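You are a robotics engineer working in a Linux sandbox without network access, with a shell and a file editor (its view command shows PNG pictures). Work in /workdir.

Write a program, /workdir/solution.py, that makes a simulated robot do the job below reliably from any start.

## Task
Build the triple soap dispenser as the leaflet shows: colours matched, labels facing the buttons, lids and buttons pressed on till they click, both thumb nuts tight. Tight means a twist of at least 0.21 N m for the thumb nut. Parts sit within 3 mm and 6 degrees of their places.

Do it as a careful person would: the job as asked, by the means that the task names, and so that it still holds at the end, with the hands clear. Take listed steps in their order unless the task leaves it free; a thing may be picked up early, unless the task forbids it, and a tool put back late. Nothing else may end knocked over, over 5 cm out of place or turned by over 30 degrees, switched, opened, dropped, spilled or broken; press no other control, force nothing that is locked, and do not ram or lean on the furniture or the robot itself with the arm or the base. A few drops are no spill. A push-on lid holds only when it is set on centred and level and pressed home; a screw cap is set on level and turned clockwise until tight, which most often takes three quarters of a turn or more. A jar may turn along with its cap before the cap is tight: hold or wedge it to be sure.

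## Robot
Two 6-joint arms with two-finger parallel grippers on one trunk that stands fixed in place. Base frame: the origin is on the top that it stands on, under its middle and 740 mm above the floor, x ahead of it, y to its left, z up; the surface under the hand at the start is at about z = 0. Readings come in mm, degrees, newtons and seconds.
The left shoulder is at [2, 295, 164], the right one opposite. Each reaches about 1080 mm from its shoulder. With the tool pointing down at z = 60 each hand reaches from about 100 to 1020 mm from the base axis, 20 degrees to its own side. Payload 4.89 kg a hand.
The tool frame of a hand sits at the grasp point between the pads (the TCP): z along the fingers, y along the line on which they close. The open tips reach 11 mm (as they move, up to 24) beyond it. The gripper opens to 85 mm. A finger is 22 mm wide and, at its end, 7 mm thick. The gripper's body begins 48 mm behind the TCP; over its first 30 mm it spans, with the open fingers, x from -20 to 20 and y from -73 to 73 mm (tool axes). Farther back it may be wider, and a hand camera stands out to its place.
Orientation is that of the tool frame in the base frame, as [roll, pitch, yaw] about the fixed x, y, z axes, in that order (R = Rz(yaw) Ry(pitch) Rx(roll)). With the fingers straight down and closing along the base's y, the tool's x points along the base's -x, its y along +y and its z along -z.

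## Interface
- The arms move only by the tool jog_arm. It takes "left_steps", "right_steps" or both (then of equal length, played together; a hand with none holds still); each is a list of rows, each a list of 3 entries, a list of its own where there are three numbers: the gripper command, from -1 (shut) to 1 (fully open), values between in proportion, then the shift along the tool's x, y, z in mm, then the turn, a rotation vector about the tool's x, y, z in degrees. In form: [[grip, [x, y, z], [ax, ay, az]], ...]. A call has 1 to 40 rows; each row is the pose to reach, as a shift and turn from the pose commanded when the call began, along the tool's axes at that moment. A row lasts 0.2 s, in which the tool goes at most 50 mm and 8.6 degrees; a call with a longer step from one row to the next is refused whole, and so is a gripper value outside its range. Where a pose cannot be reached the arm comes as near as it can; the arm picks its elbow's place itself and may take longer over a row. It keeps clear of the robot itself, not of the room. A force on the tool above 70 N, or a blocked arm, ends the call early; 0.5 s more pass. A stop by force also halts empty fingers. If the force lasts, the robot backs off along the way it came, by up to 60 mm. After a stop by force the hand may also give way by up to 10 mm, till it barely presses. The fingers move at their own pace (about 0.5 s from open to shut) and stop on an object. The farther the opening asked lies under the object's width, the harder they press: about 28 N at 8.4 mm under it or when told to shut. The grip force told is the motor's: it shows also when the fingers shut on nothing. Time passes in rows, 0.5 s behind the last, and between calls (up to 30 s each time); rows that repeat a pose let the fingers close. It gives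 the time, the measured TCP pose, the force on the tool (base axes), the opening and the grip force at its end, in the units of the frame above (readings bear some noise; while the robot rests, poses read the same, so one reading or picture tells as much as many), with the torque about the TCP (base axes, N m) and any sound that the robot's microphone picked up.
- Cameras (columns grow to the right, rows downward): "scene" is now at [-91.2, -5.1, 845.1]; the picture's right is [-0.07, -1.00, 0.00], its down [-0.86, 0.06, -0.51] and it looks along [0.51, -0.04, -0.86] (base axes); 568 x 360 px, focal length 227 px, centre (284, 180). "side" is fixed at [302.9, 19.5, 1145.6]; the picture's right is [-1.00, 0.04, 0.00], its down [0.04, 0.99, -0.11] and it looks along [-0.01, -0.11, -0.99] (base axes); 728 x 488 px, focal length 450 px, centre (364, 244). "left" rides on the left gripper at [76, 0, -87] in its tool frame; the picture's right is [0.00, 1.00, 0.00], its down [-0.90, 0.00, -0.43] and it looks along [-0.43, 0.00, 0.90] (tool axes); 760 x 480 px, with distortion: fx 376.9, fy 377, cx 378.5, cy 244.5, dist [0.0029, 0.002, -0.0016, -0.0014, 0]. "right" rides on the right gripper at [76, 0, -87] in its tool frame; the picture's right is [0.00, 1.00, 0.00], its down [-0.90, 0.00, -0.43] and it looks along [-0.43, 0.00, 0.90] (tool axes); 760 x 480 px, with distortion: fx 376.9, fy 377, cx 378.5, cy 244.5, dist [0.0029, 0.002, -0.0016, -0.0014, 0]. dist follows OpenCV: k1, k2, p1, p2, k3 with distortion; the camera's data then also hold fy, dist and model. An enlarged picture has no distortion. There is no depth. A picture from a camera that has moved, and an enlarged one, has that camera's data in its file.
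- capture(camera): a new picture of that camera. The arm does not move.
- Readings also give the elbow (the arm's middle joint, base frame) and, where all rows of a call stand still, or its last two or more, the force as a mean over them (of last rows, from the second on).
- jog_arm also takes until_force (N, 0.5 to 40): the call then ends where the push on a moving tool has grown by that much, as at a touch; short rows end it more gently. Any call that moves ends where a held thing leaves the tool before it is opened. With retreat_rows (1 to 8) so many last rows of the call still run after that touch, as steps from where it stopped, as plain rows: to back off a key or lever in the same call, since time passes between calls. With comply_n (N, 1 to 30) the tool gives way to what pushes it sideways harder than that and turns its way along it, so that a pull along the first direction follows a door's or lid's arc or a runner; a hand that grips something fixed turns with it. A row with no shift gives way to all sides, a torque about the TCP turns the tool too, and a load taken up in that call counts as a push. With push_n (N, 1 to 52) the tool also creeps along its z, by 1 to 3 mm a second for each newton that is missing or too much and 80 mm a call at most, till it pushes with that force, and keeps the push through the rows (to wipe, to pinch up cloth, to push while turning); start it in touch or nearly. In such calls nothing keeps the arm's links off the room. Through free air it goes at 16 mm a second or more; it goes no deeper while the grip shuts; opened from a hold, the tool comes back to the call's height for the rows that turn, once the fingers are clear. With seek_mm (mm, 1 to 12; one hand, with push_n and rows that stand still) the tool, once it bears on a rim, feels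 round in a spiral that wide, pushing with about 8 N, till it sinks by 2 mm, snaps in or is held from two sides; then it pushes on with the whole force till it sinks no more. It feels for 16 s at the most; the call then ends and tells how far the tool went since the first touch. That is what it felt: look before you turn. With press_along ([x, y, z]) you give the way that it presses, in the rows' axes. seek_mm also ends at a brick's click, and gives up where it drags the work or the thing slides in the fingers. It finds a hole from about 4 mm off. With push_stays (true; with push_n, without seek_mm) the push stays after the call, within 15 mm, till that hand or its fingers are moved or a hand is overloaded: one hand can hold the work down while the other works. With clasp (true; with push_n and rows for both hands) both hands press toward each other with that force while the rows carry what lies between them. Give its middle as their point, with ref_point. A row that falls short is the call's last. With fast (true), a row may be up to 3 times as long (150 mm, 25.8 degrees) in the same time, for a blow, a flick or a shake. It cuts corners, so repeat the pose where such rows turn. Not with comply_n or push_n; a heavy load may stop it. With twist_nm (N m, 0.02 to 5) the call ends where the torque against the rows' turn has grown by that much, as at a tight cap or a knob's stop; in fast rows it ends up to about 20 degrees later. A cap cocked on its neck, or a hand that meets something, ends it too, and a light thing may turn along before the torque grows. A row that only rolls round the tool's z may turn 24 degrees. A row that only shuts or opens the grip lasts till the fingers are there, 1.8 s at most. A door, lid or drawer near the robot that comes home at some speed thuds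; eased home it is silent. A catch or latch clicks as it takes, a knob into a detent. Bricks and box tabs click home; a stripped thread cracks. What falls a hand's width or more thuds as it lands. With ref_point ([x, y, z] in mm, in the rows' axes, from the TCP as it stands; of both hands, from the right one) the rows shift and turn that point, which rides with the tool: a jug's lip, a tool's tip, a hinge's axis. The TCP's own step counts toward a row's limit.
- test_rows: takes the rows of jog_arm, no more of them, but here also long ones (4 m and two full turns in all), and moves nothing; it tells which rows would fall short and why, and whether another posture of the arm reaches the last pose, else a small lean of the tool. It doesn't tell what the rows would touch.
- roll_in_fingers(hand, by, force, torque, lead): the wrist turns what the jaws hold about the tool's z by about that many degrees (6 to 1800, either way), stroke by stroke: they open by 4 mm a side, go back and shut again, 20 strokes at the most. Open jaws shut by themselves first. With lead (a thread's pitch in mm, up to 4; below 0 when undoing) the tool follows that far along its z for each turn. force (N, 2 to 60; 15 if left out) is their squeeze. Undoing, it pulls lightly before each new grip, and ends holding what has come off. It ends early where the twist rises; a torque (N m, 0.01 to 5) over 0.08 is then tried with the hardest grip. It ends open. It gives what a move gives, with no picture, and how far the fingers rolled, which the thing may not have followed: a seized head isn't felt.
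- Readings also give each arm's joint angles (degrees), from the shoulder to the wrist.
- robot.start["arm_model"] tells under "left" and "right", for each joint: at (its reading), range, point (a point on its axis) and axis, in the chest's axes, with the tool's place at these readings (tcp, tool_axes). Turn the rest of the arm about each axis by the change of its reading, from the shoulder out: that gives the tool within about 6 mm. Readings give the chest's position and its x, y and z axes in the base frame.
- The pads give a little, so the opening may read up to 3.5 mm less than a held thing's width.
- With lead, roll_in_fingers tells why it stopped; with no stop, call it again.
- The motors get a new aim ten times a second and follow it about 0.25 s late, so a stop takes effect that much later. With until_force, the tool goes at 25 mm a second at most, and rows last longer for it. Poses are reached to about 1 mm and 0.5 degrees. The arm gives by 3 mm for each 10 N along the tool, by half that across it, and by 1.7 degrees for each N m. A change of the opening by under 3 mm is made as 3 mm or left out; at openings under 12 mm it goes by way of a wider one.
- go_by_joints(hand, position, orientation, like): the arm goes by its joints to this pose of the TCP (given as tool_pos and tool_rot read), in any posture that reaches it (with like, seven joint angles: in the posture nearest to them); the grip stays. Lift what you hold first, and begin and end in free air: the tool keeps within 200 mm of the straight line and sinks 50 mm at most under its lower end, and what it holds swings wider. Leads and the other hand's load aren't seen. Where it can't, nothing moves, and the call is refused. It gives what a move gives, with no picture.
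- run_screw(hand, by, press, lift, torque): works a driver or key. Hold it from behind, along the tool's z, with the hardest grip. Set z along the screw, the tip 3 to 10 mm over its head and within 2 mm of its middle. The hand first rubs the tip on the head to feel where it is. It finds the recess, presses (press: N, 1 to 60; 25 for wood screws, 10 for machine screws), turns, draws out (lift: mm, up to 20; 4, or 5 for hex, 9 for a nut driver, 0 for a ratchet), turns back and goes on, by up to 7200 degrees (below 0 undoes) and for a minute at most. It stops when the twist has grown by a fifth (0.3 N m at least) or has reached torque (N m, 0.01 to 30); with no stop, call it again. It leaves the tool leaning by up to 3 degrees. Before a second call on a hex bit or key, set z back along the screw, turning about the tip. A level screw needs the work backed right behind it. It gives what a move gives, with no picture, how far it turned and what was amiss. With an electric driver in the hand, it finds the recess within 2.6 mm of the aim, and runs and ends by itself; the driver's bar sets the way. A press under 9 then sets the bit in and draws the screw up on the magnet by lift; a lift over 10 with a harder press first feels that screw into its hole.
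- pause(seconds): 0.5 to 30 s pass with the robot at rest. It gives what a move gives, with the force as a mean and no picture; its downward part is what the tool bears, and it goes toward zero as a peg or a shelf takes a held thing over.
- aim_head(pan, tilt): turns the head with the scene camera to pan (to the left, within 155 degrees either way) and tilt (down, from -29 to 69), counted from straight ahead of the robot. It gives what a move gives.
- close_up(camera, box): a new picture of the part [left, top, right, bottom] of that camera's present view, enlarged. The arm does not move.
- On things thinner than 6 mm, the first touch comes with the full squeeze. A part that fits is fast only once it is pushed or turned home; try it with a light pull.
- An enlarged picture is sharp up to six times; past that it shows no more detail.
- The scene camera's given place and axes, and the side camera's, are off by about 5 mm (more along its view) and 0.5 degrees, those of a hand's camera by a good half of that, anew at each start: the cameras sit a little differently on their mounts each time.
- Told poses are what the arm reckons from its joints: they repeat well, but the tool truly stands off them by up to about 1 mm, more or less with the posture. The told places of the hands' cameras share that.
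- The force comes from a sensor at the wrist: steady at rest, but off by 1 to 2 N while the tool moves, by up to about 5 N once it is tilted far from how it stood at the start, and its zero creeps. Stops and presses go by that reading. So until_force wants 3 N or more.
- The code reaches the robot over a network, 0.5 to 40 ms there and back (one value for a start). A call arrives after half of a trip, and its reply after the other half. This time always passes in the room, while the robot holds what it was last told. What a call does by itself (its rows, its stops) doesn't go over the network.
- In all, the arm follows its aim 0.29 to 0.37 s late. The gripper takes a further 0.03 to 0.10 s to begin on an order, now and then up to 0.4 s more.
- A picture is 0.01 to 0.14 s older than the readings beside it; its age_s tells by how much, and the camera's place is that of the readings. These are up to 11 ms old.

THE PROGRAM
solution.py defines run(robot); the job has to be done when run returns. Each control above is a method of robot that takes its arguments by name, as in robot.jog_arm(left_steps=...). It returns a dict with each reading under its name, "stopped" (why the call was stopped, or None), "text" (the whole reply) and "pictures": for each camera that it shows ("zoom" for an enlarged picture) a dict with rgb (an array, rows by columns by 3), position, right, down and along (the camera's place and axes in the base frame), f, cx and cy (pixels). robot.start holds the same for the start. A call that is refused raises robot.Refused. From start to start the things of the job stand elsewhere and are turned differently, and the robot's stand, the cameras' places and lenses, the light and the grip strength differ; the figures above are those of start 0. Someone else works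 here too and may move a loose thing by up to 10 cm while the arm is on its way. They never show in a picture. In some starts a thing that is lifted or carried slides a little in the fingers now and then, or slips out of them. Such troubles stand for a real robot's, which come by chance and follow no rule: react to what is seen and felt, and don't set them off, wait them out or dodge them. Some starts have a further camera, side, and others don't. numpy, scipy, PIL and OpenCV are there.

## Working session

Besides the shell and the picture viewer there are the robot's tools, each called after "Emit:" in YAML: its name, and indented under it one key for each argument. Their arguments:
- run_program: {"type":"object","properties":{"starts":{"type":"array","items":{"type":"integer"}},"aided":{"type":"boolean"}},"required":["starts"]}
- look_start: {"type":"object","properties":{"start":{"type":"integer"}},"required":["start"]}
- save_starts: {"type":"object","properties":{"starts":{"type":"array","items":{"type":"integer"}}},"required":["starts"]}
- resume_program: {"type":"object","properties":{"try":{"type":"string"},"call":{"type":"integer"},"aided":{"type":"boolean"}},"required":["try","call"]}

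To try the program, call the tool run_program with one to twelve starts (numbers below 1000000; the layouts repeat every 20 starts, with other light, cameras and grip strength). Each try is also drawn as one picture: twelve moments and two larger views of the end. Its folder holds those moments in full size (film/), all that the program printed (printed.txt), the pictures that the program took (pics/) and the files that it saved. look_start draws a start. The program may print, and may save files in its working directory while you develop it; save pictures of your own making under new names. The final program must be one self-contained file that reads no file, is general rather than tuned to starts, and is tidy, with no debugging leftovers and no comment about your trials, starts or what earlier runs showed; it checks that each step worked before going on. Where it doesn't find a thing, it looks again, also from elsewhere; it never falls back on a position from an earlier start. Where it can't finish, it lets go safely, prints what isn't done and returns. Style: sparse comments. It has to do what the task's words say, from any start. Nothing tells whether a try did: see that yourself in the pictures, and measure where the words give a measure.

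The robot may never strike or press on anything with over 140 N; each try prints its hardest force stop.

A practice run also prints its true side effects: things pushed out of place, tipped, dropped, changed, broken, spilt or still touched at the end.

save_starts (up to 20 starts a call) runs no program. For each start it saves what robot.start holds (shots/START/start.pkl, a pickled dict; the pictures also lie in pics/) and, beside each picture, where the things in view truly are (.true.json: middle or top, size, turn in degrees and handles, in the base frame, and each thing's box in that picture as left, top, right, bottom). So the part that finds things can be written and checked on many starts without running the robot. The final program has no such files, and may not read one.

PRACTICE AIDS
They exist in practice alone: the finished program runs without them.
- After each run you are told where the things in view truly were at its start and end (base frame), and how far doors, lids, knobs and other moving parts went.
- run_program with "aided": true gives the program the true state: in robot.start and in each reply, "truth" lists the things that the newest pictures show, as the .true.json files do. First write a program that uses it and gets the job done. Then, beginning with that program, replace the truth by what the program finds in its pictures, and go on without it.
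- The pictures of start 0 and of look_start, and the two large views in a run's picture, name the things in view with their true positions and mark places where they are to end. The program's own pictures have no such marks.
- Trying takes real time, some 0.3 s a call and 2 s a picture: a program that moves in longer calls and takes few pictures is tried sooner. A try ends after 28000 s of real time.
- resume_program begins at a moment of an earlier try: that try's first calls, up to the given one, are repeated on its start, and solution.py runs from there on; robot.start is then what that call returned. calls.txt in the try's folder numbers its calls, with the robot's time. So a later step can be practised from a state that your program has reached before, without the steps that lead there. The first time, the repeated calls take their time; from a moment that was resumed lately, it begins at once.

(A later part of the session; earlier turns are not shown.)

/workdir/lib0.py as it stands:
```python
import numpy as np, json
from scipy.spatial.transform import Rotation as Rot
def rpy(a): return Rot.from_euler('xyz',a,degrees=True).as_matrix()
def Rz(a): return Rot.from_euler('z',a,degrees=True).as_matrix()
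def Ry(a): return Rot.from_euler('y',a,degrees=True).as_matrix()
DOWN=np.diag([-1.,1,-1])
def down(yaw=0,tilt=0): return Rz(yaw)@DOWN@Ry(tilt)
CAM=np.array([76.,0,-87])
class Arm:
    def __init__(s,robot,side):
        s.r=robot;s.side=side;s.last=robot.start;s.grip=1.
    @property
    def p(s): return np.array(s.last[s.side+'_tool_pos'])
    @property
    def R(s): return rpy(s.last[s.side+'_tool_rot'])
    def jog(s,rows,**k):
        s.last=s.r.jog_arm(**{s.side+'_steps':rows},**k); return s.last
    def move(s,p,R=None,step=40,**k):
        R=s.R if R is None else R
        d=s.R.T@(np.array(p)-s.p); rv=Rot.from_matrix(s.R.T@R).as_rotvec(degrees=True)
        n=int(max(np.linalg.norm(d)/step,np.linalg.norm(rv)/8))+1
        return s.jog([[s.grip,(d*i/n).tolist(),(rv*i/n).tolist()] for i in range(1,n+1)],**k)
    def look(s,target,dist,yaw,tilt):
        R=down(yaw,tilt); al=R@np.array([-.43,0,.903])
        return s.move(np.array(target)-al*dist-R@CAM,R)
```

View /workdir/pics/a.png

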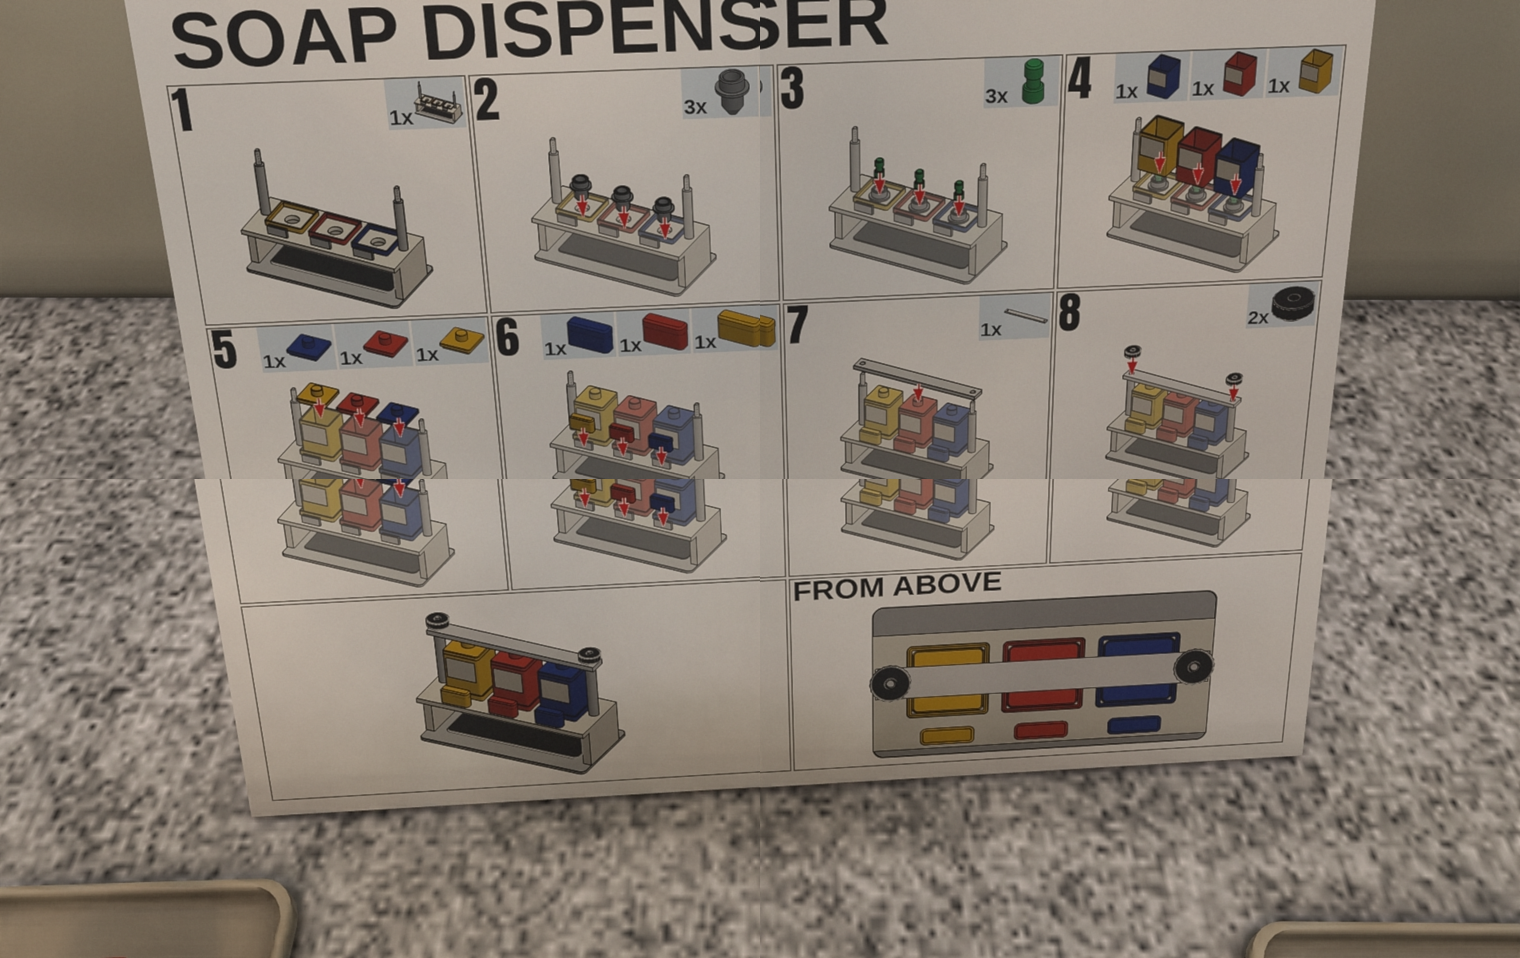

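View /workdir/pics/b.png

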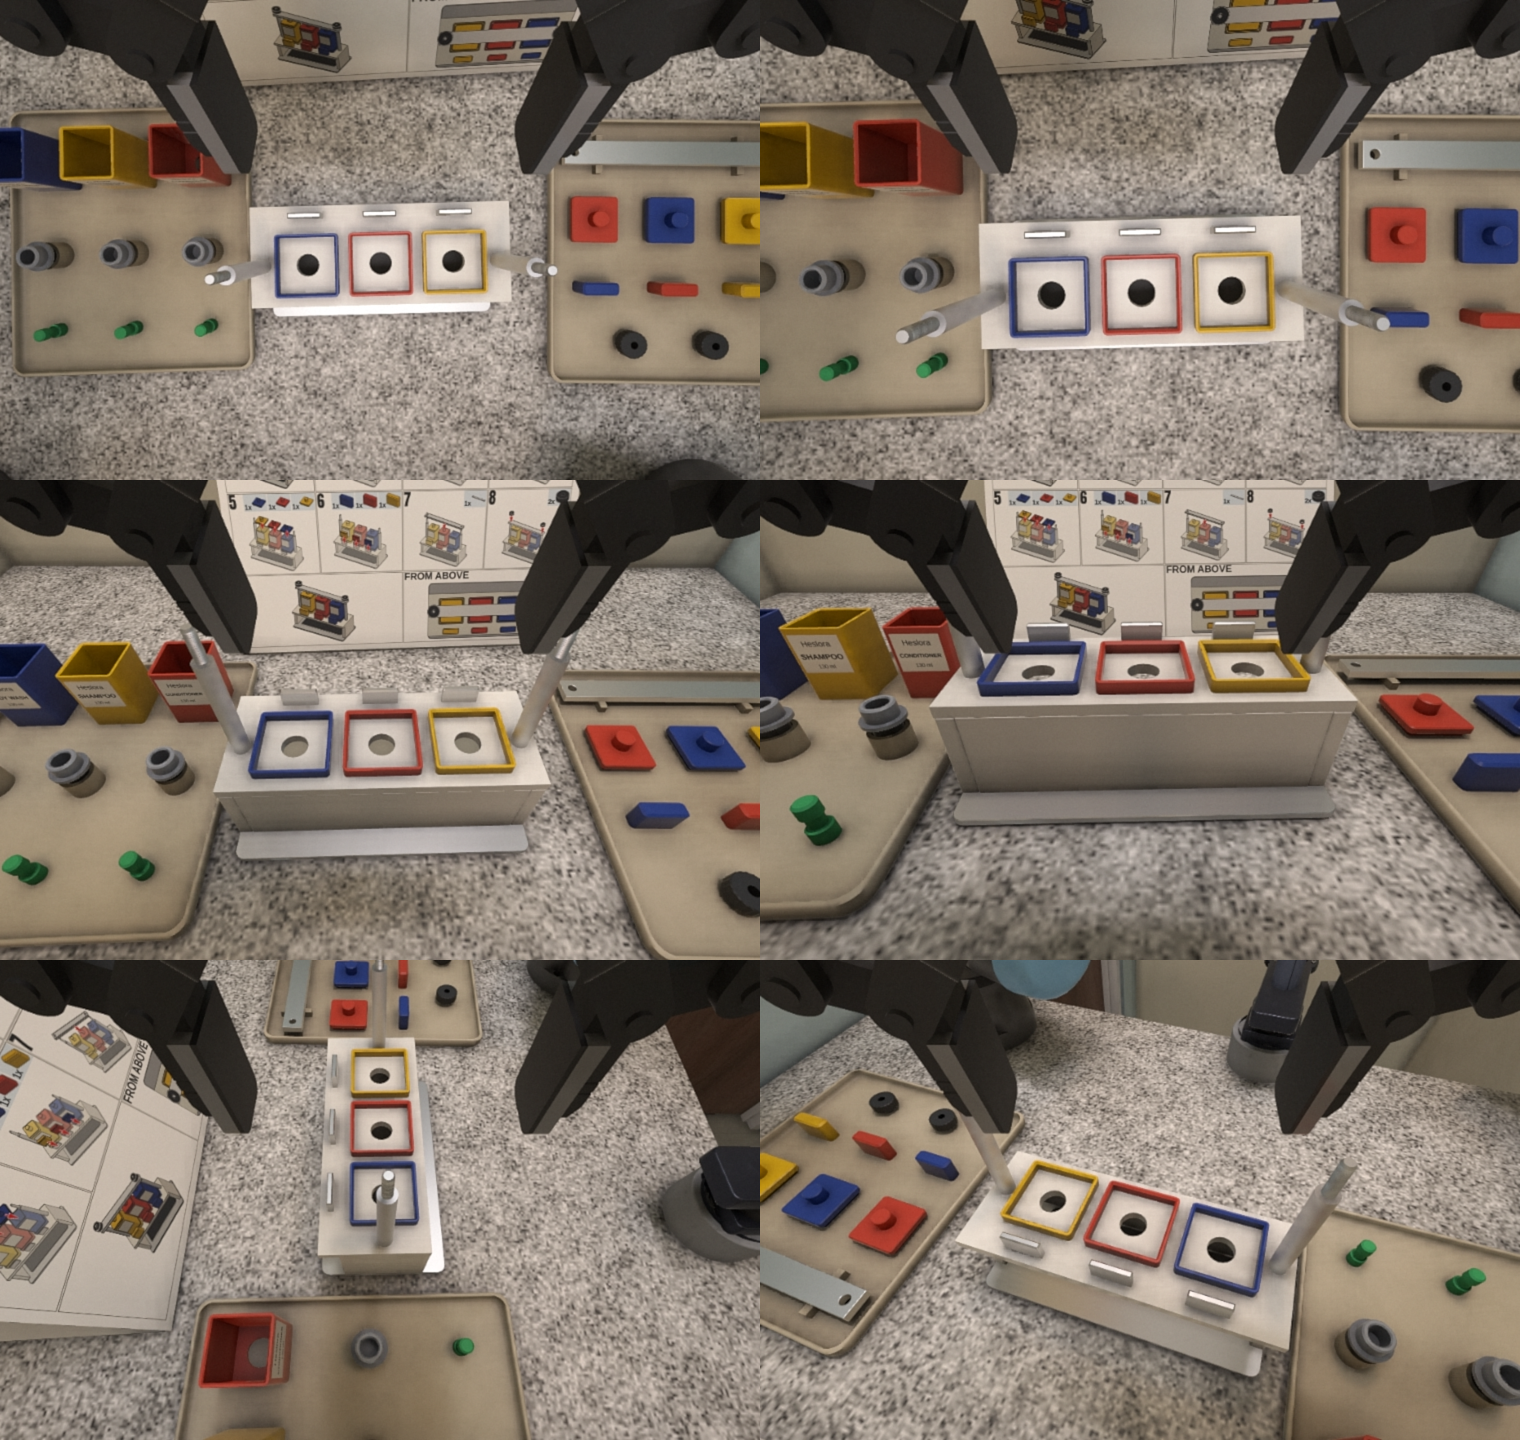

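View /workdir/pics/c.png

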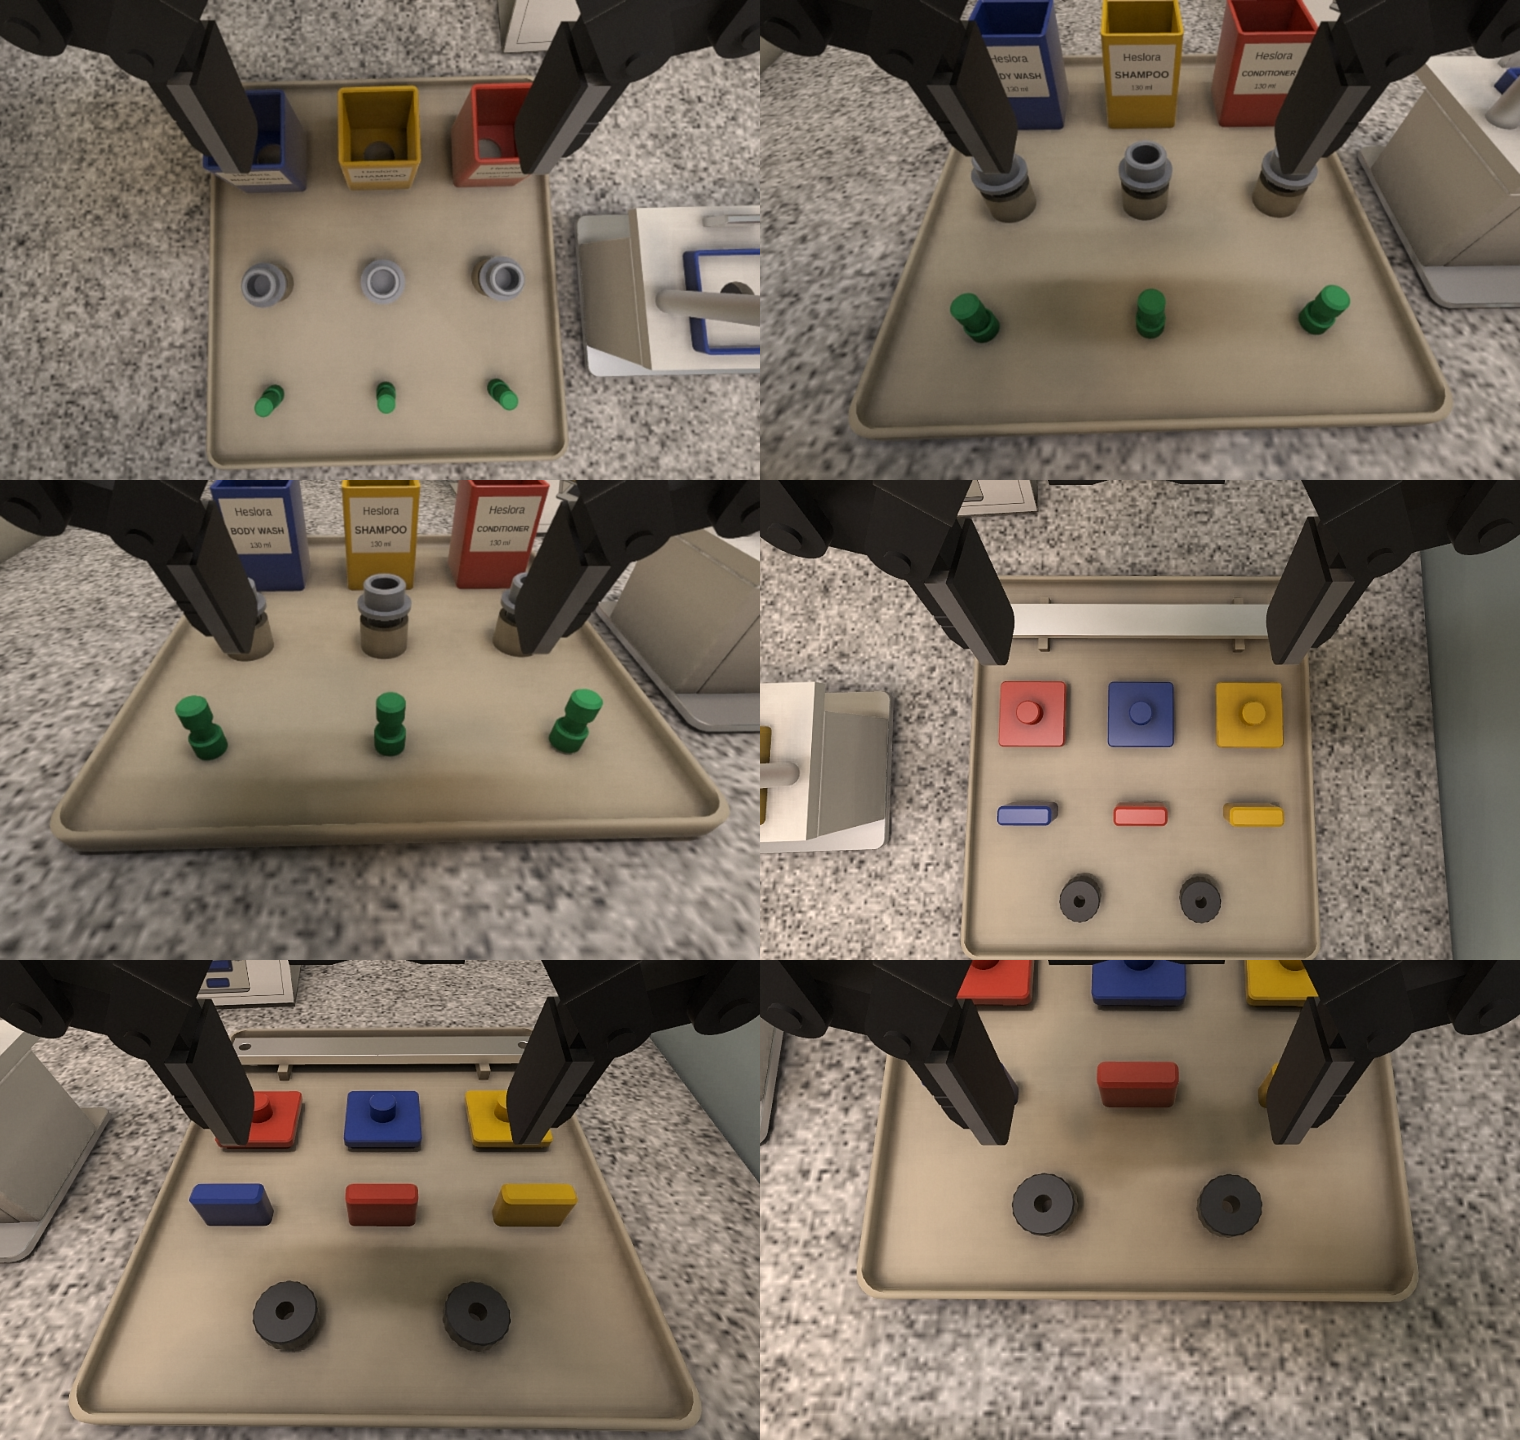

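```bash
cd /workdir; cat >> lib0.py <<'E'
    def set(s,w,n=1):
        s.grip=float(np.clip(w/42.5-1,-1,1)); return s.jog([[s.grip,[0,0,0],[0,0,0]]]*n)
    def zoom(s,target,size):
        R=s.R;c=s.p+R@CAM;d=R.T@(np.array(target)-c)
        z=d@np.array([-.4286,0,.9035]);u=378.5+377*d[1]/z;v=244.5+377*(d@np.array([-.9035,0,-.4286]))/z
        h=max(377*size/z/2,40);w=h*760/480
        u=np.clip(u,w,760-w);v=np.clip(v,h,480-h)
        return s.r.close_up(camera=s.side,box=[int(u-w),int(v-h),int(u+w),int(v+h)])
    def st(s,t=''):
        l=s.last;print(t,l['clock'],l[s.side+'_tool_pos'],l[s.side+'_tool_rot'],'F',l[s.side+'_contact_force'],'T',l[s.side+'_ft_torque'],'w',l[s.side+'_opening'],l[s.side+'_grasp_force'],l['stopped'])
E
cat lib0.py > solution.py; cat >> solution.py <<'E'
import pickle
def run(robot):
    L=Arm(robot,'left');R=Arm(robot,'right')
    out={}
    def cap(A,n): out[n]=dict(robot.capture(camera=A.side)['pictures'][A.side],side=A.side)
    def zm(A,n,t,s):
        r=A.zoom(t,s); out[n]=dict(r['pictures']['zoom'],side=A.side,rd={k:v for k,v in r.items() if 'tool' in k or 'opening' in k})
    def go(A,p,Rm=None):
        A.move(p,Rm);A.last=robot.pause(seconds=1)
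    for i,y in enumerate([0,60,120,-60,-120,-180]):
        go(L,[364,-59,270],down(y)); L.st('spin'); cap(L,f'spin{i}')
        if i==2: go(L,[364,-59,270],down(0))
    go(L,[364,-59,270],down(-90))
    go(L,[420,-59,290],down(0,25));cap(L,'ftop');zm(L,'ftop_mid',[385,-59,78],100);zm(L,'ftop_l',[375,30,100],110);zm(L,'ftop_r',[375,-148,100],110)
    go(L,[364,120,270],down(-90,-30))
    go(L,[370,150,220],down(-90,-50));cap(L,'fend');zm(L,'fend_z',[380,10,85],70);zm(L,'fend_post',[370,56,180],50)
    go(L,[364,120,300],down(-90,-30))
    go(L,[240,-59,300],down(0,-30));go(L,[240,-59,200],down(0,-50));cap(L,'fback');zm(L,'fback_z',[380,-59,85],70)
    go(L,[240,-59,330],down(0,0))
    def show(A,B,name,xyz,yaw,w,sg,size,dz):
        go(A,[xyz[0],xyz[1],330],down(yaw));A.set(w+20)
        go(A,[xyz[0],xyz[1],xyz[2]+70]);cap(A,name+'_pre');zm(A,name+'_prez',[xyz[0],xyz[1],xyz[2]-dz],size)
        go(A,xyz);A.st(name);A.set(0);A.st('grip')
        go(A,[xyz[0],xyz[1],xyz[2]+70]);cap(A,name+'_held');A.st('up')
        go(A,[xyz[0],xyz[1],400]);go(A,[380,sg*180,430],down(0))
        t=[380,sg*180,430-dz]
        go(B,[380,sg*40,430+30-dz],down(sg*90,-65));B.st('B');zm(B,name+'_side',t,size)
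        go(A,[380,sg*180,430],down(-sg*90));zm(B,name+'_side2',t,size)
        if name in('nozzle',): cap(B,'gripper2')
        Rm=down(-sg*90,-60);go(A,[380,sg*200,430],Rm);zm(B,name+'_under',A.p+Rm[:,2]*dz,size)
        go(A,[380,sg*200,430],down(0))
        if name in('nozzle',):
            go(A,[380,sg*300,380],down(0));cap(B,'gripper');go(A,[380,sg*330,380],down(90));cap(B,'gripper3')
        go(A,[xyz[0],xyz[1],400],down(yaw));go(A,[xyz[0],xyz[1],xyz[2]+40],down(yaw));go(A,[xyz[0],xyz[1],xyz[2]+.5]);A.set(w+20);go(A,[xyz[0],xyz[1],400])
    go(L,[370,224,400],down(0));go(R,[380,-300,450],down(90,-65));go(R,[380,-100,450])
    show(L,R,'nozzle',[370,224,61],0,24,1,60,35)
    show(L,R,'valve',[285,221,50],0,15,1,50,30)
    show(L,R,'tank',[470,227,72],2,52,1,100,32)
    go(R,[380,-300,450]);go(R,[380,-380,400],down(0))
    go(L,[380,250,450],down(-90,-65));go(L,[380,100,450])
    show(R,L,'lid',[410,-387,42],0,18,-1,60,26)
    show(R,L,'button',[333,-387,36],0,40,-1,50,20)
    show(R,L,'nut',[263,-343,30],0,32,-1,50,18)
    go(R,[500,-290,130],down(0,25));zm(R,'bar_end',[485,-273,21],50);cap(R,'bar_a')
    go(R,[540,-388,160],down(0,25));cap(R,'bar_b')
    pickle.dump(out,open('views.pkl','wb'))
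E
```

```text
(no output)
```

```bash
cd /workdir; python3 -c "
import json,numpy as np
c=json.load(open('runs/002_start0/pics/040_right.json'))
for u,v in [(1043-760,1204-960),(1231-760,1205-960)]:
    u=759-u;v=479-v
    d=np.array(c['along'])+np.array(c['right'])*(u-c['cx'])/c['f']+np.array(c['down'])*(v-c['cy'])/c['f']
    p=np.array(c['position']);print(p+d*(16-p[2])/d[2])
u,v=759-(1138-760),479-(1070-960)
d=np.array(c['along'])+np.array(c['right'])*(u-c['cx'])/c['f']+np.array(c['down'])*(v-c['cy'])/c['f']
print(p+d*(29-p[2])/d[2])
"
```

```text
[ 265.9448007  -342.07137513   16.        ]
[ 265.46616837 -431.81265997   16.        ]
[ 327.94382916 -387.37308731   29.        ]
```

```bash
cd /workdir; sed -i 's/\[263,-343,30\]/[270,-342,31]/' solution.py
```

```text
(no output)
```

Emit:
run_program:
  starts: [0]
  aided: true

```text
start 0: the program ran to its end; ended at 415 s after 295 calls; force stops 0; side effects: none; picture: runs/003_start0/film.png
truly, at the start (base frame, mm): dispenser frame middle [364.0, -59.0, 97.0], turned 92.0 degrees; dispenser nozzle middle [368.0, 310.0, 26.0], turned -88.0 degrees; rubber valve middle [283.0, 307.0, 20.0], turned -88.0 degrees; soap tank middle [470.0, 227.0, 40.0], turned -88.0 degrees; dispenser nozzle middle [370.0, 224.0, 26.0], turned -88.0 degrees; rubber valve middle [285.0, 221.0, 20.0], turned -88.0 degrees; soap tank middle [473.0, 141.0, 40.0], turned -88.0 degrees; dispenser nozzle middle [373.0, 138.0, 26.0], turned -88.0 degrees; rubber valve middle [288.0, 135.0, 20.0], turned -88.0 degrees; soap tank middle [468.0, 313.0, 40.0], turned -88.0 degrees; lock bar middle [485.0, -388.0, 17.0], turned -90.0 degrees; tank lid middle [409.0, -473.0, 16.0], turned -90.0 degrees;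 push button middle [332.0, -473.0, 17.0], turned -90.0 degrees; tank lid middle [410.0, -301.0, 16.0], turned -90.0 degrees; push button middle [333.0, -387.0, 17.0], turned -90.0 degrees; tank lid middle [410.0, -387.0, 16.0], turned -90.0 degrees
truly, at the end (base frame, mm): dispenser frame middle [364.0, -59.0, 97.0], turned 92.0 degrees; dispenser nozzle middle [368.0, 310.0, 26.0], turned -88.0 degrees; rubber valve middle [283.0, 307.0, 20.0], turned -88.0 degrees; soap tank middle [471.0, 228.0, 40.0], turned -88.0 degrees; dispenser nozzle middle [370.0, 223.0, 26.0], turned -75.0 degrees; rubber valve middle [286.0, 220.0, 20.0], turned -88.0 degrees; soap tank middle [473.0, 141.0, 40.0], turned -88.0 degrees; dispenser nozzle middle [373.0, 138.0, 26.0], turned -88.0 degrees; rubber valve middle [288.0, 135.0, 20.0], turned -88.0 degrees; soap tank middle [468.0, 313.0, 40.0], turned -88.0 degrees; lock bar middle [485.0, -388.0, 17.0], turned -90.0 degrees; tank lid middle [409.0, -473.0, 16.0], turned -90.0 degrees; push button middle [332.0, -473.0, 17.0], turned -90.0 degrees; tank lid middle [410.0, -301.0, 16.0], turned -90.0 degrees; push button middle [333.0, -388.0, 17.0], turned -90.0 degrees; tank lid middle [410.0, -386.0, 16.0], turned -90.0 degrees
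1, -179.8] F [0.3, 0.3, 0.4] T [-0.06, 0.05, 0.0] w 24.2 28.0 None
up 85.4 [370.1, 224.7, 130.6] [179.9, -0.1, -179.8] F [-0.1, 0.3, -0.6] T [-0.03, -0.02, -0.02] w 24.2 28.1 None
B 94.7 [379.4, 40.2, 425.0] [-179.7, 64.9, -89.6] F [0.9, 2.7, -1.6] T [0.13, 0.12, 0.32] w 85.0 0.0 None
valve 142.0 [284.8, 221.0, 50.0] [179.9, -0.2, -180.0] F [-0.2, 0.1, 0.8] T [0.0, -0.02, 0.01] w 35.5 0.0 None
grip 143.1 [284.8, 220.9, 50.1] [-180.0, -0.2, -180.0] F [0.1, -0.1, 0.7] T [0.0, 0.01, 0.01] w 12.5 28.1 None
up 145.7 [285.1, 221.0, 119.5] [179.9, -0.2, -180.0] F [-0.1, -0.3, -0.4] T [0.04, -0.01, -0.02] w 12.5 27.6 None
B 154.7 [380.2, 39.9, 429.8] [-179.7, 64.9, -89.6] F [0.7, 2.8, -2.1] T [0.19, 0.14, 0.26] w 85.0 0.0 None
tank 192.5 [469.1, 226.8, 72.2] [-179.8, 0.0, -177.7] F [-0.1, -0.2, 0.8] T [0.03, -0.01, 0.0] w 72.2 0.0 None
grip 194.6 [469.0, 226.7, 72.5] [-179.8, 0.0, -177.7] F [-0.3, 0.1, 0.7] T [0.0, -0.04, 0.02] w 51.9 28.0 None
up 197.2 [470.3, 227.8, 140.9] [-179.8, 0.0, -177.7] F [0.1, -0.3, -0.3] T [0.04, 0.02, -0.01] w 51.9 28.0 None
B 206.1 [380.2, 39.8, 427.6] [179.5, 65.2, -90.7] F [1.5, 3.4, -1.6] T [0.08, 0.19, 0.38] w 85.0 0.1 None
lid 262.7 [410.0, -387.0, 41.9] [180.0, 0.0, 179.9] F [0.3, -0.5, 0.1] T [0.08, 0.03, 0.01] w 37.8 0.0 None
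grip 263.8 [410.0, -387.0, 41.9] [179.9, 0.0, 179.9] F [0.0, -0.6, 0.0] T [0.11, 0.0, 0.01] w 17.9 28.0 None
up 266.4 [409.9, -386.9, 111.9] [180.0, 0.0, 179.9] F [-0.2, 0.0, -0.8] T [0.0, -0.03, -0.01] w 17.9 28.0 None
B 276.6 [379.4, -40.5, 433.8] [-180.0, 65.1, 89.9] F [-0.2, -0.8, -0.9] T [-0.01, 0.05, -0.08] w 72.2 0.2 None
button 314.7 [333.7, -386.7, 36.2] [179.8, 0.1, 179.9] F [0.4, -0.5, -0.1] T [0.06, 0.04, 0.02] w 60.8 0.0 None
grip 316.6 [333.7, -386.7, 36.3] [179.8, 0.1, 179.8] F [-0.1, 0.0, -0.5] T [0.01, -0.02, 0.01] w 40.2 27.5 None
up 319.2 [332.1, -386.5, 105.6] [179.8, 0.1, 179.8] F [-0.1, -0.1, -0.9] T [0.02, -0.01, -0.02] w 40.2 27.6 None
B 328.9 [380.8, -39.5, 440.0] [-180.0, 65.1, 89.9] F [0.3, -1.3, -1.0] T [0.02, 0.06, -0.15] w 72.2 0.0 None
nut 367.0 [269.4, -341.3, 80.8] [-179.9, 0.1, 179.8] F [-0.5, -0.2, -1.2] T [0.03, -0.07, 0.02] w 51.9 0.0 None
grip 368.3 [269.4, -341.3, 80.7] [-179.9, 0.1, 179.8] F [-0.3, -0.3, -1.1] T [0.05, -0.05, 0.02] w 0.0 22.0 None
up 370.7 [269.6, -342.3, 101.2] [-179.9, 0.1, 179.8] F [-0.7, -0.8, -1.3] T [0.12, -0.11, 0.0] w 0.0 22.4 None
B 380.1 [379.4, -40.3, 442.2] [179.9, 64.7, 90.3] F [-0.6, -1.0, -1.5] T [-0.06, 0.01, -0.05] w 72.2 0.0 None
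```

```bash
cd /workdir; head -9 runs/003_start0/printed.txt; cat > vm.py <<'E'
import sys,pickle
from PIL import Image,ImageDraw
d=pickle.load(open(sys.argv[1],'rb'));out=sys.argv[2];cols=int(sys.argv[3]);sc=float(sys.argv[4])
ims=[]
for n in sys.argv[5:]:
    i=Image.fromarray(d[n]['rgb']).rotate(180);i=i.resize((int(i.width*sc),int(i.height*sc)),Image.LANCZOS);ImageDraw.Draw(i).text((3,3),n,fill=(255,255,0));ims.append(i)
w=max(i.width for i in ims);h=max(i.height for i in ims)
W=Image.new('RGB',(w*cols,h*((len(ims)+cols-1)//cols)))
for k,i in enumerate(ims): W.paste(i,((k%cols)*w,(k//cols)*h))
W.save(out)
E
python3 vm.py runs/003_start0/views.pkl pics/a.png 4 0.55 $(for p in nozzle valve tank lid button; do echo ${p}_prez ${p}_held ${p}_side ${p}_under; done); python3 vm.py runs/003_start0/views.pkl pics/b.png 3 0.7 ftop_mid ftop_l fend_z fend_post fback_z bar_end gripper gripper3 nut_prez
```

```text
spin 3.5 [363.8, -59.0, 270.1] [-180.0, 0.0, -180.0] F [0.7, 0.5, 0.5] T [-0.06, 0.1, 0.0] w 85.0 0.1 None
spin 7.3 [363.7, -59.0, 269.9] [179.9, 0.0, -120.1] F [0.2, 0.5, 0.5] T [-0.06, 0.03, -0.01] w 85.0 0.1 None
spin 11.1 [364.6, -58.9, 269.4] [179.9, 0.0, -59.9] F [0.1, 0.4, 0.6] T [-0.04, 0.0, 0.0] w 85.0 0.0 None
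spin 20.4 [363.8, -59.1, 270.2] [-179.9, 0.0, 120.2] F [-0.1, 0.0, -0.1] T [0.01, 0.0, 0.0] w 85.0 0.1 None
spin 24.2 [363.7, -59.0, 270.0] [179.8, 0.1, 59.8] F [0.5, 0.5, 0.2] T [-0.07, 0.07, 0.0] w 85.0 0.1 None
spin 28.0 [364.0, -59.1, 270.5] [-180.0, -0.2, 0.1] F [0.2, 0.3, 0.1] T [-0.05, 0.01, 0.0] w 85.0 0.2 None
nozzle 81.7 [369.8, 223.7, 61.3] [179.9, -0.1, -179.8] F [0.3, 0.0, 0.6] T [-0.02, 0.04, 0.0] w 44.1 0.1 None
grip 82.8 [369.9, 223.6, 61.5] [179.9, -0.1, -179.8] F [0.3, 0.3, 0.4] T [-0.06, 0.05, 0.0] w 24.2 28.0 None
up 85.4 [370.1, 224.7, 130.6] [179.9, -0.1, -179.8] F [-0.1, 0.3, -0.6] T [-0.03, -0.02, -0.02] w 24.2 28.1 None
```

View /workdir/pics/a.png

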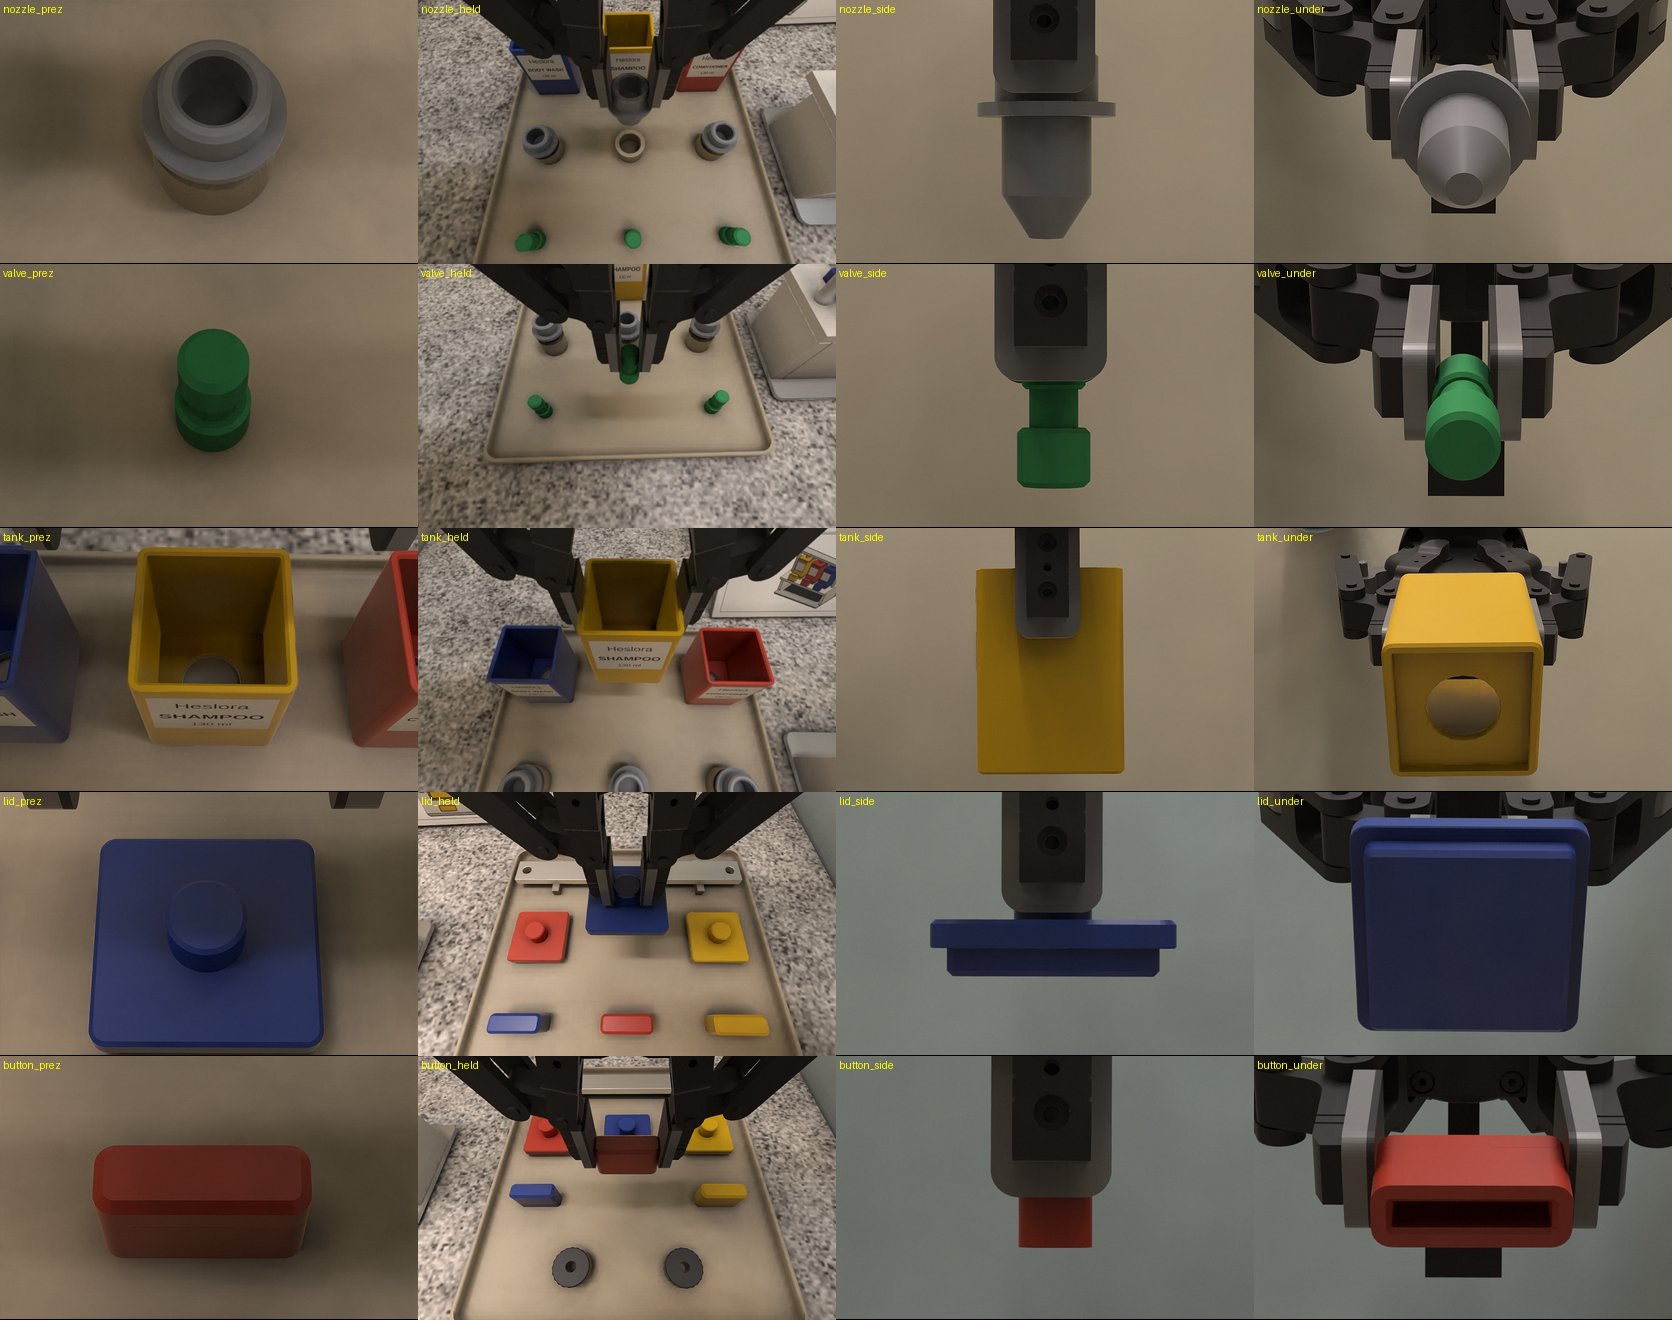

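View /workdir/pics/b.png

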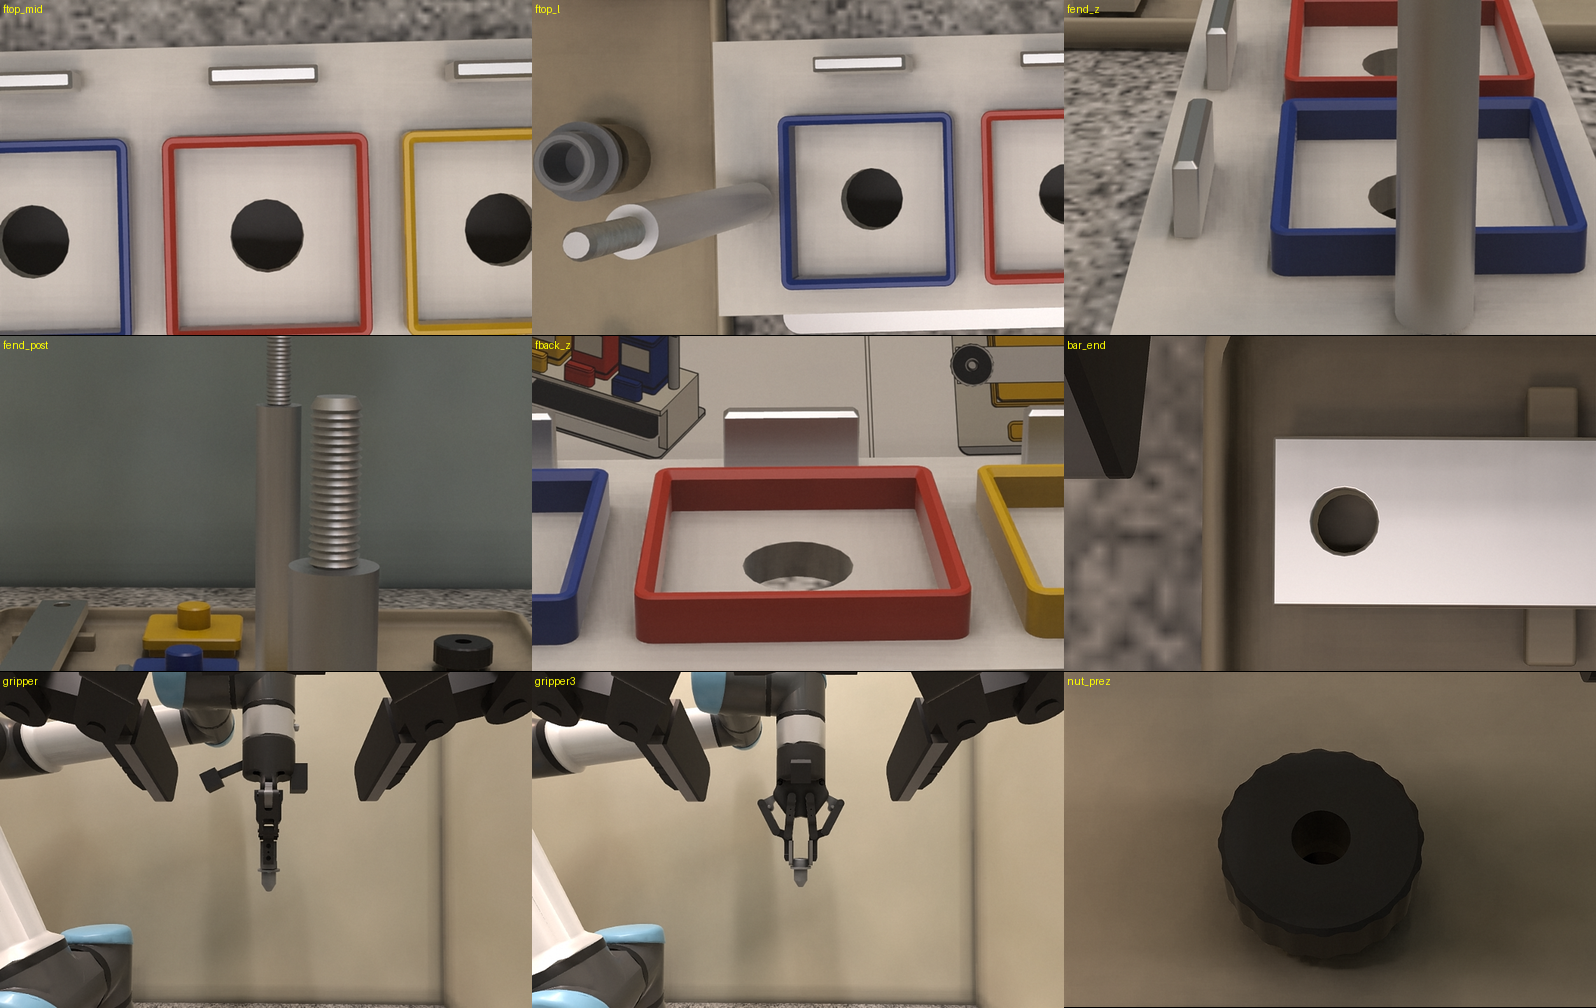

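```bash
cd /workdir; cat > ba.py <<'E'
import pickle,cv2,numpy as np
from scipy.optimize import least_squares
from scipy.spatial.transform import Rotation as Rot
np.set_printoptions(precision=2,suppress=True,linewidth=150)
d=pickle.load(open('runs/003_start0/views.pkl','rb'))
names=[f'spin{i}' for i in range(6)]+['ftop','nozzle_pre','valve_pre','tank_pre']
def pose(p,x):
    R=np.array([p['right'],p['down'],p['along']]).T; R=Rot.from_matrix(R).as_matrix()
    return np.array(p['position'])+R@x[:3], R@Rot.from_rotvec(x[3:6],degrees=True).as_matrix()
def K(p): return np.array([[p['f'],0,p['cx']],[0,p.get('fy',p['f']),p['cy']],[0,0,1]])
def proj(p,x,P):
    c,R=pose(p,x); q=(P-c)@R
    return cv2.projectPoints(q.reshape(-1,3),np.zeros(3),np.zeros(3),K(p),np.array(p.get('dist',np.zeros(5)),float))[0].reshape(P.shape[:-1]+(2,))
if __name__=='__main__':
    g=np.mgrid[0:1200,0:1600].astype(float);G=np.stack([50+g[0]*.5,-400+g[1]*.5,0*g[0]],-1)
    sift=cv2.SIFT_create(8000);F={}
    for n in names:
        p=d[n];uv=proj(p,np.zeros(6),G[::8,::8]);
        c,R=pose(p,np.zeros(6));q=(G-c)@R;m=(q[...,:2]/q[...,2:]*p['f']+[p['cx'],p['cy']]).astype(np.float32)
        im=cv2.remap(cv2.cvtColor(p['rgb'],cv2.COLOR_RGB2GRAY),m,None,cv2.INTER_CUBIC)
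        k,de=sift.detectAndCompute(im,None);pt=np.array([a.pt for a in k])-.25
        W=np.c_[50+pt[:,1]*.5,-400+pt[:,0]*.5,0*pt[:,0]];q=(W-c)@R;uv=q[:,:2]/q[:,2:]*p['f']+[p['cx'],p['cy']]
        r=cv2.undistortPoints(uv[:,None],K(p),np.array(p['dist'])).reshape(-1,2)
        F[n]=(W,np.c_[r,np.ones(len(r))],de)
    M=[]
    for i,a in enumerate(names):
        for j,b in enumerate(names[:i]):
            m=np.array([(x.queryIdx,x.trainIdx) for x,y in cv2.BFMatcher().knnMatch(F[a][2],F[b][2],2) if x.distance<.7*y.distance]).reshape(-1,2).astype(int)
            m=m[np.linalg.norm(F[a][0][m[:,0]]-F[b][0][m[:,1]],axis=1)<15]
            if len(m)<30: continue
            H,ok=cv2.findHomography(F[a][0][m[:,0],:2],F[b][0][m[:,1],:2],cv2.RANSAC,.5);m=m[ok.ravel()>0];m=m[::max(1,len(m)//150)]
            M.append((i,j,F[a][1][m[:,0]],F[b][1][m[:,1]]))
    print([(i,j,len(a)) for i,j,a,b in M])
    def hit(i,r,x,free):
        c,R=pose(d[names[i]],x)
        if free: c=c+x[6+6*i:9+6*i];R=Rot.from_rotvec(x[9+6*i:12+6*i],degrees=True).as_matrix()@R
        v=r@R.T;return (c-v*c[2]/v[:,2:])[:,:2]
    def res(x,free):
        return np.concatenate([(hit(i,a,x,free)-hit(j,b,x,free)).ravel() for i,j,a,b in M]+([(x[6:].reshape(-1,6)*[.5,.5,.5,5,5,5]).ravel()] if free else []))
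    s=least_squares(res,np.zeros(6),args=(0,),loss='soft_l1',f_scale=.3);print(s.x,np.std(s.fun))
    s=least_squares(res,np.r_[s.x,np.zeros(6*len(names))],args=(1,),loss='soft_l1',f_scale=.5);print(s.x.reshape(-1,6),np.std(s.fun))
E
python3 ba.py
```

```text
[(1, 0, 165), (2, 0, 154), (2, 1, 163), (3, 0, 159), (3, 1, 160), (3, 2, 153), (4, 0, 155), (4, 1, 154), (4, 2, 153), (4, 3, 155), (5, 0, 207), (5, 1, 151), (5, 2, 160), (5, 3, 160), (5, 4, 154), (6, 0, 167), (6, 1, 157), (6, 2, 159), (6, 3, 151), (6, 4, 158), (6, 5, 152), (7, 0, 225), (7, 1, 215), (7, 2, 297), (7, 3, 228), (7, 4, 78), (7, 5, 91), (7, 6, 186), (8, 0, 61), (8, 1, 218), (8, 2, 113), (8, 4, 190), (8, 5, 154), (8, 6, 255), (8, 7, 139), (9, 0, 275), (9, 1, 261), (9, 2, 156), (9, 3, 234), (9, 5, 72), (9, 6, 169), (9, 7, 299)]
[ 1.96  0.15 -0.78  0.02 -0.2  -0.15] 0.3135488137008079
[[ 1.31  0.1   0.84  0.03 -0.16 -0.13]
 [-0.02  0.24 -0.19 -0.01 -0.05 -0.02]
 [-0.51  0.29 -0.3  -0.04 -0.08  0.  ]
 [-0.22  0.12 -0.19 -0.05 -0.08 -0.01]
 [ 0.05  0.34 -0.   -0.01 -0.07 -0.  ]
 [ 0.17  0.23 -0.34 -0.02 -0.07  0.01]
 [ 0.15 -0.01 -0.32 -0.06 -0.12  0.01]
 [ 0.35  0.45 -0.63  0.01 -0.01 -0.02]
 [ 0.01 -0.73  0.55 -0.02 -0.05  0.  ]
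 [ 0.46 -0.56  0.85 -0.02 -0.02  0.03]
 [-0.49 -0.59  0.58 -0.02 -0.01 -0.01]] 0.12393230739006574
```

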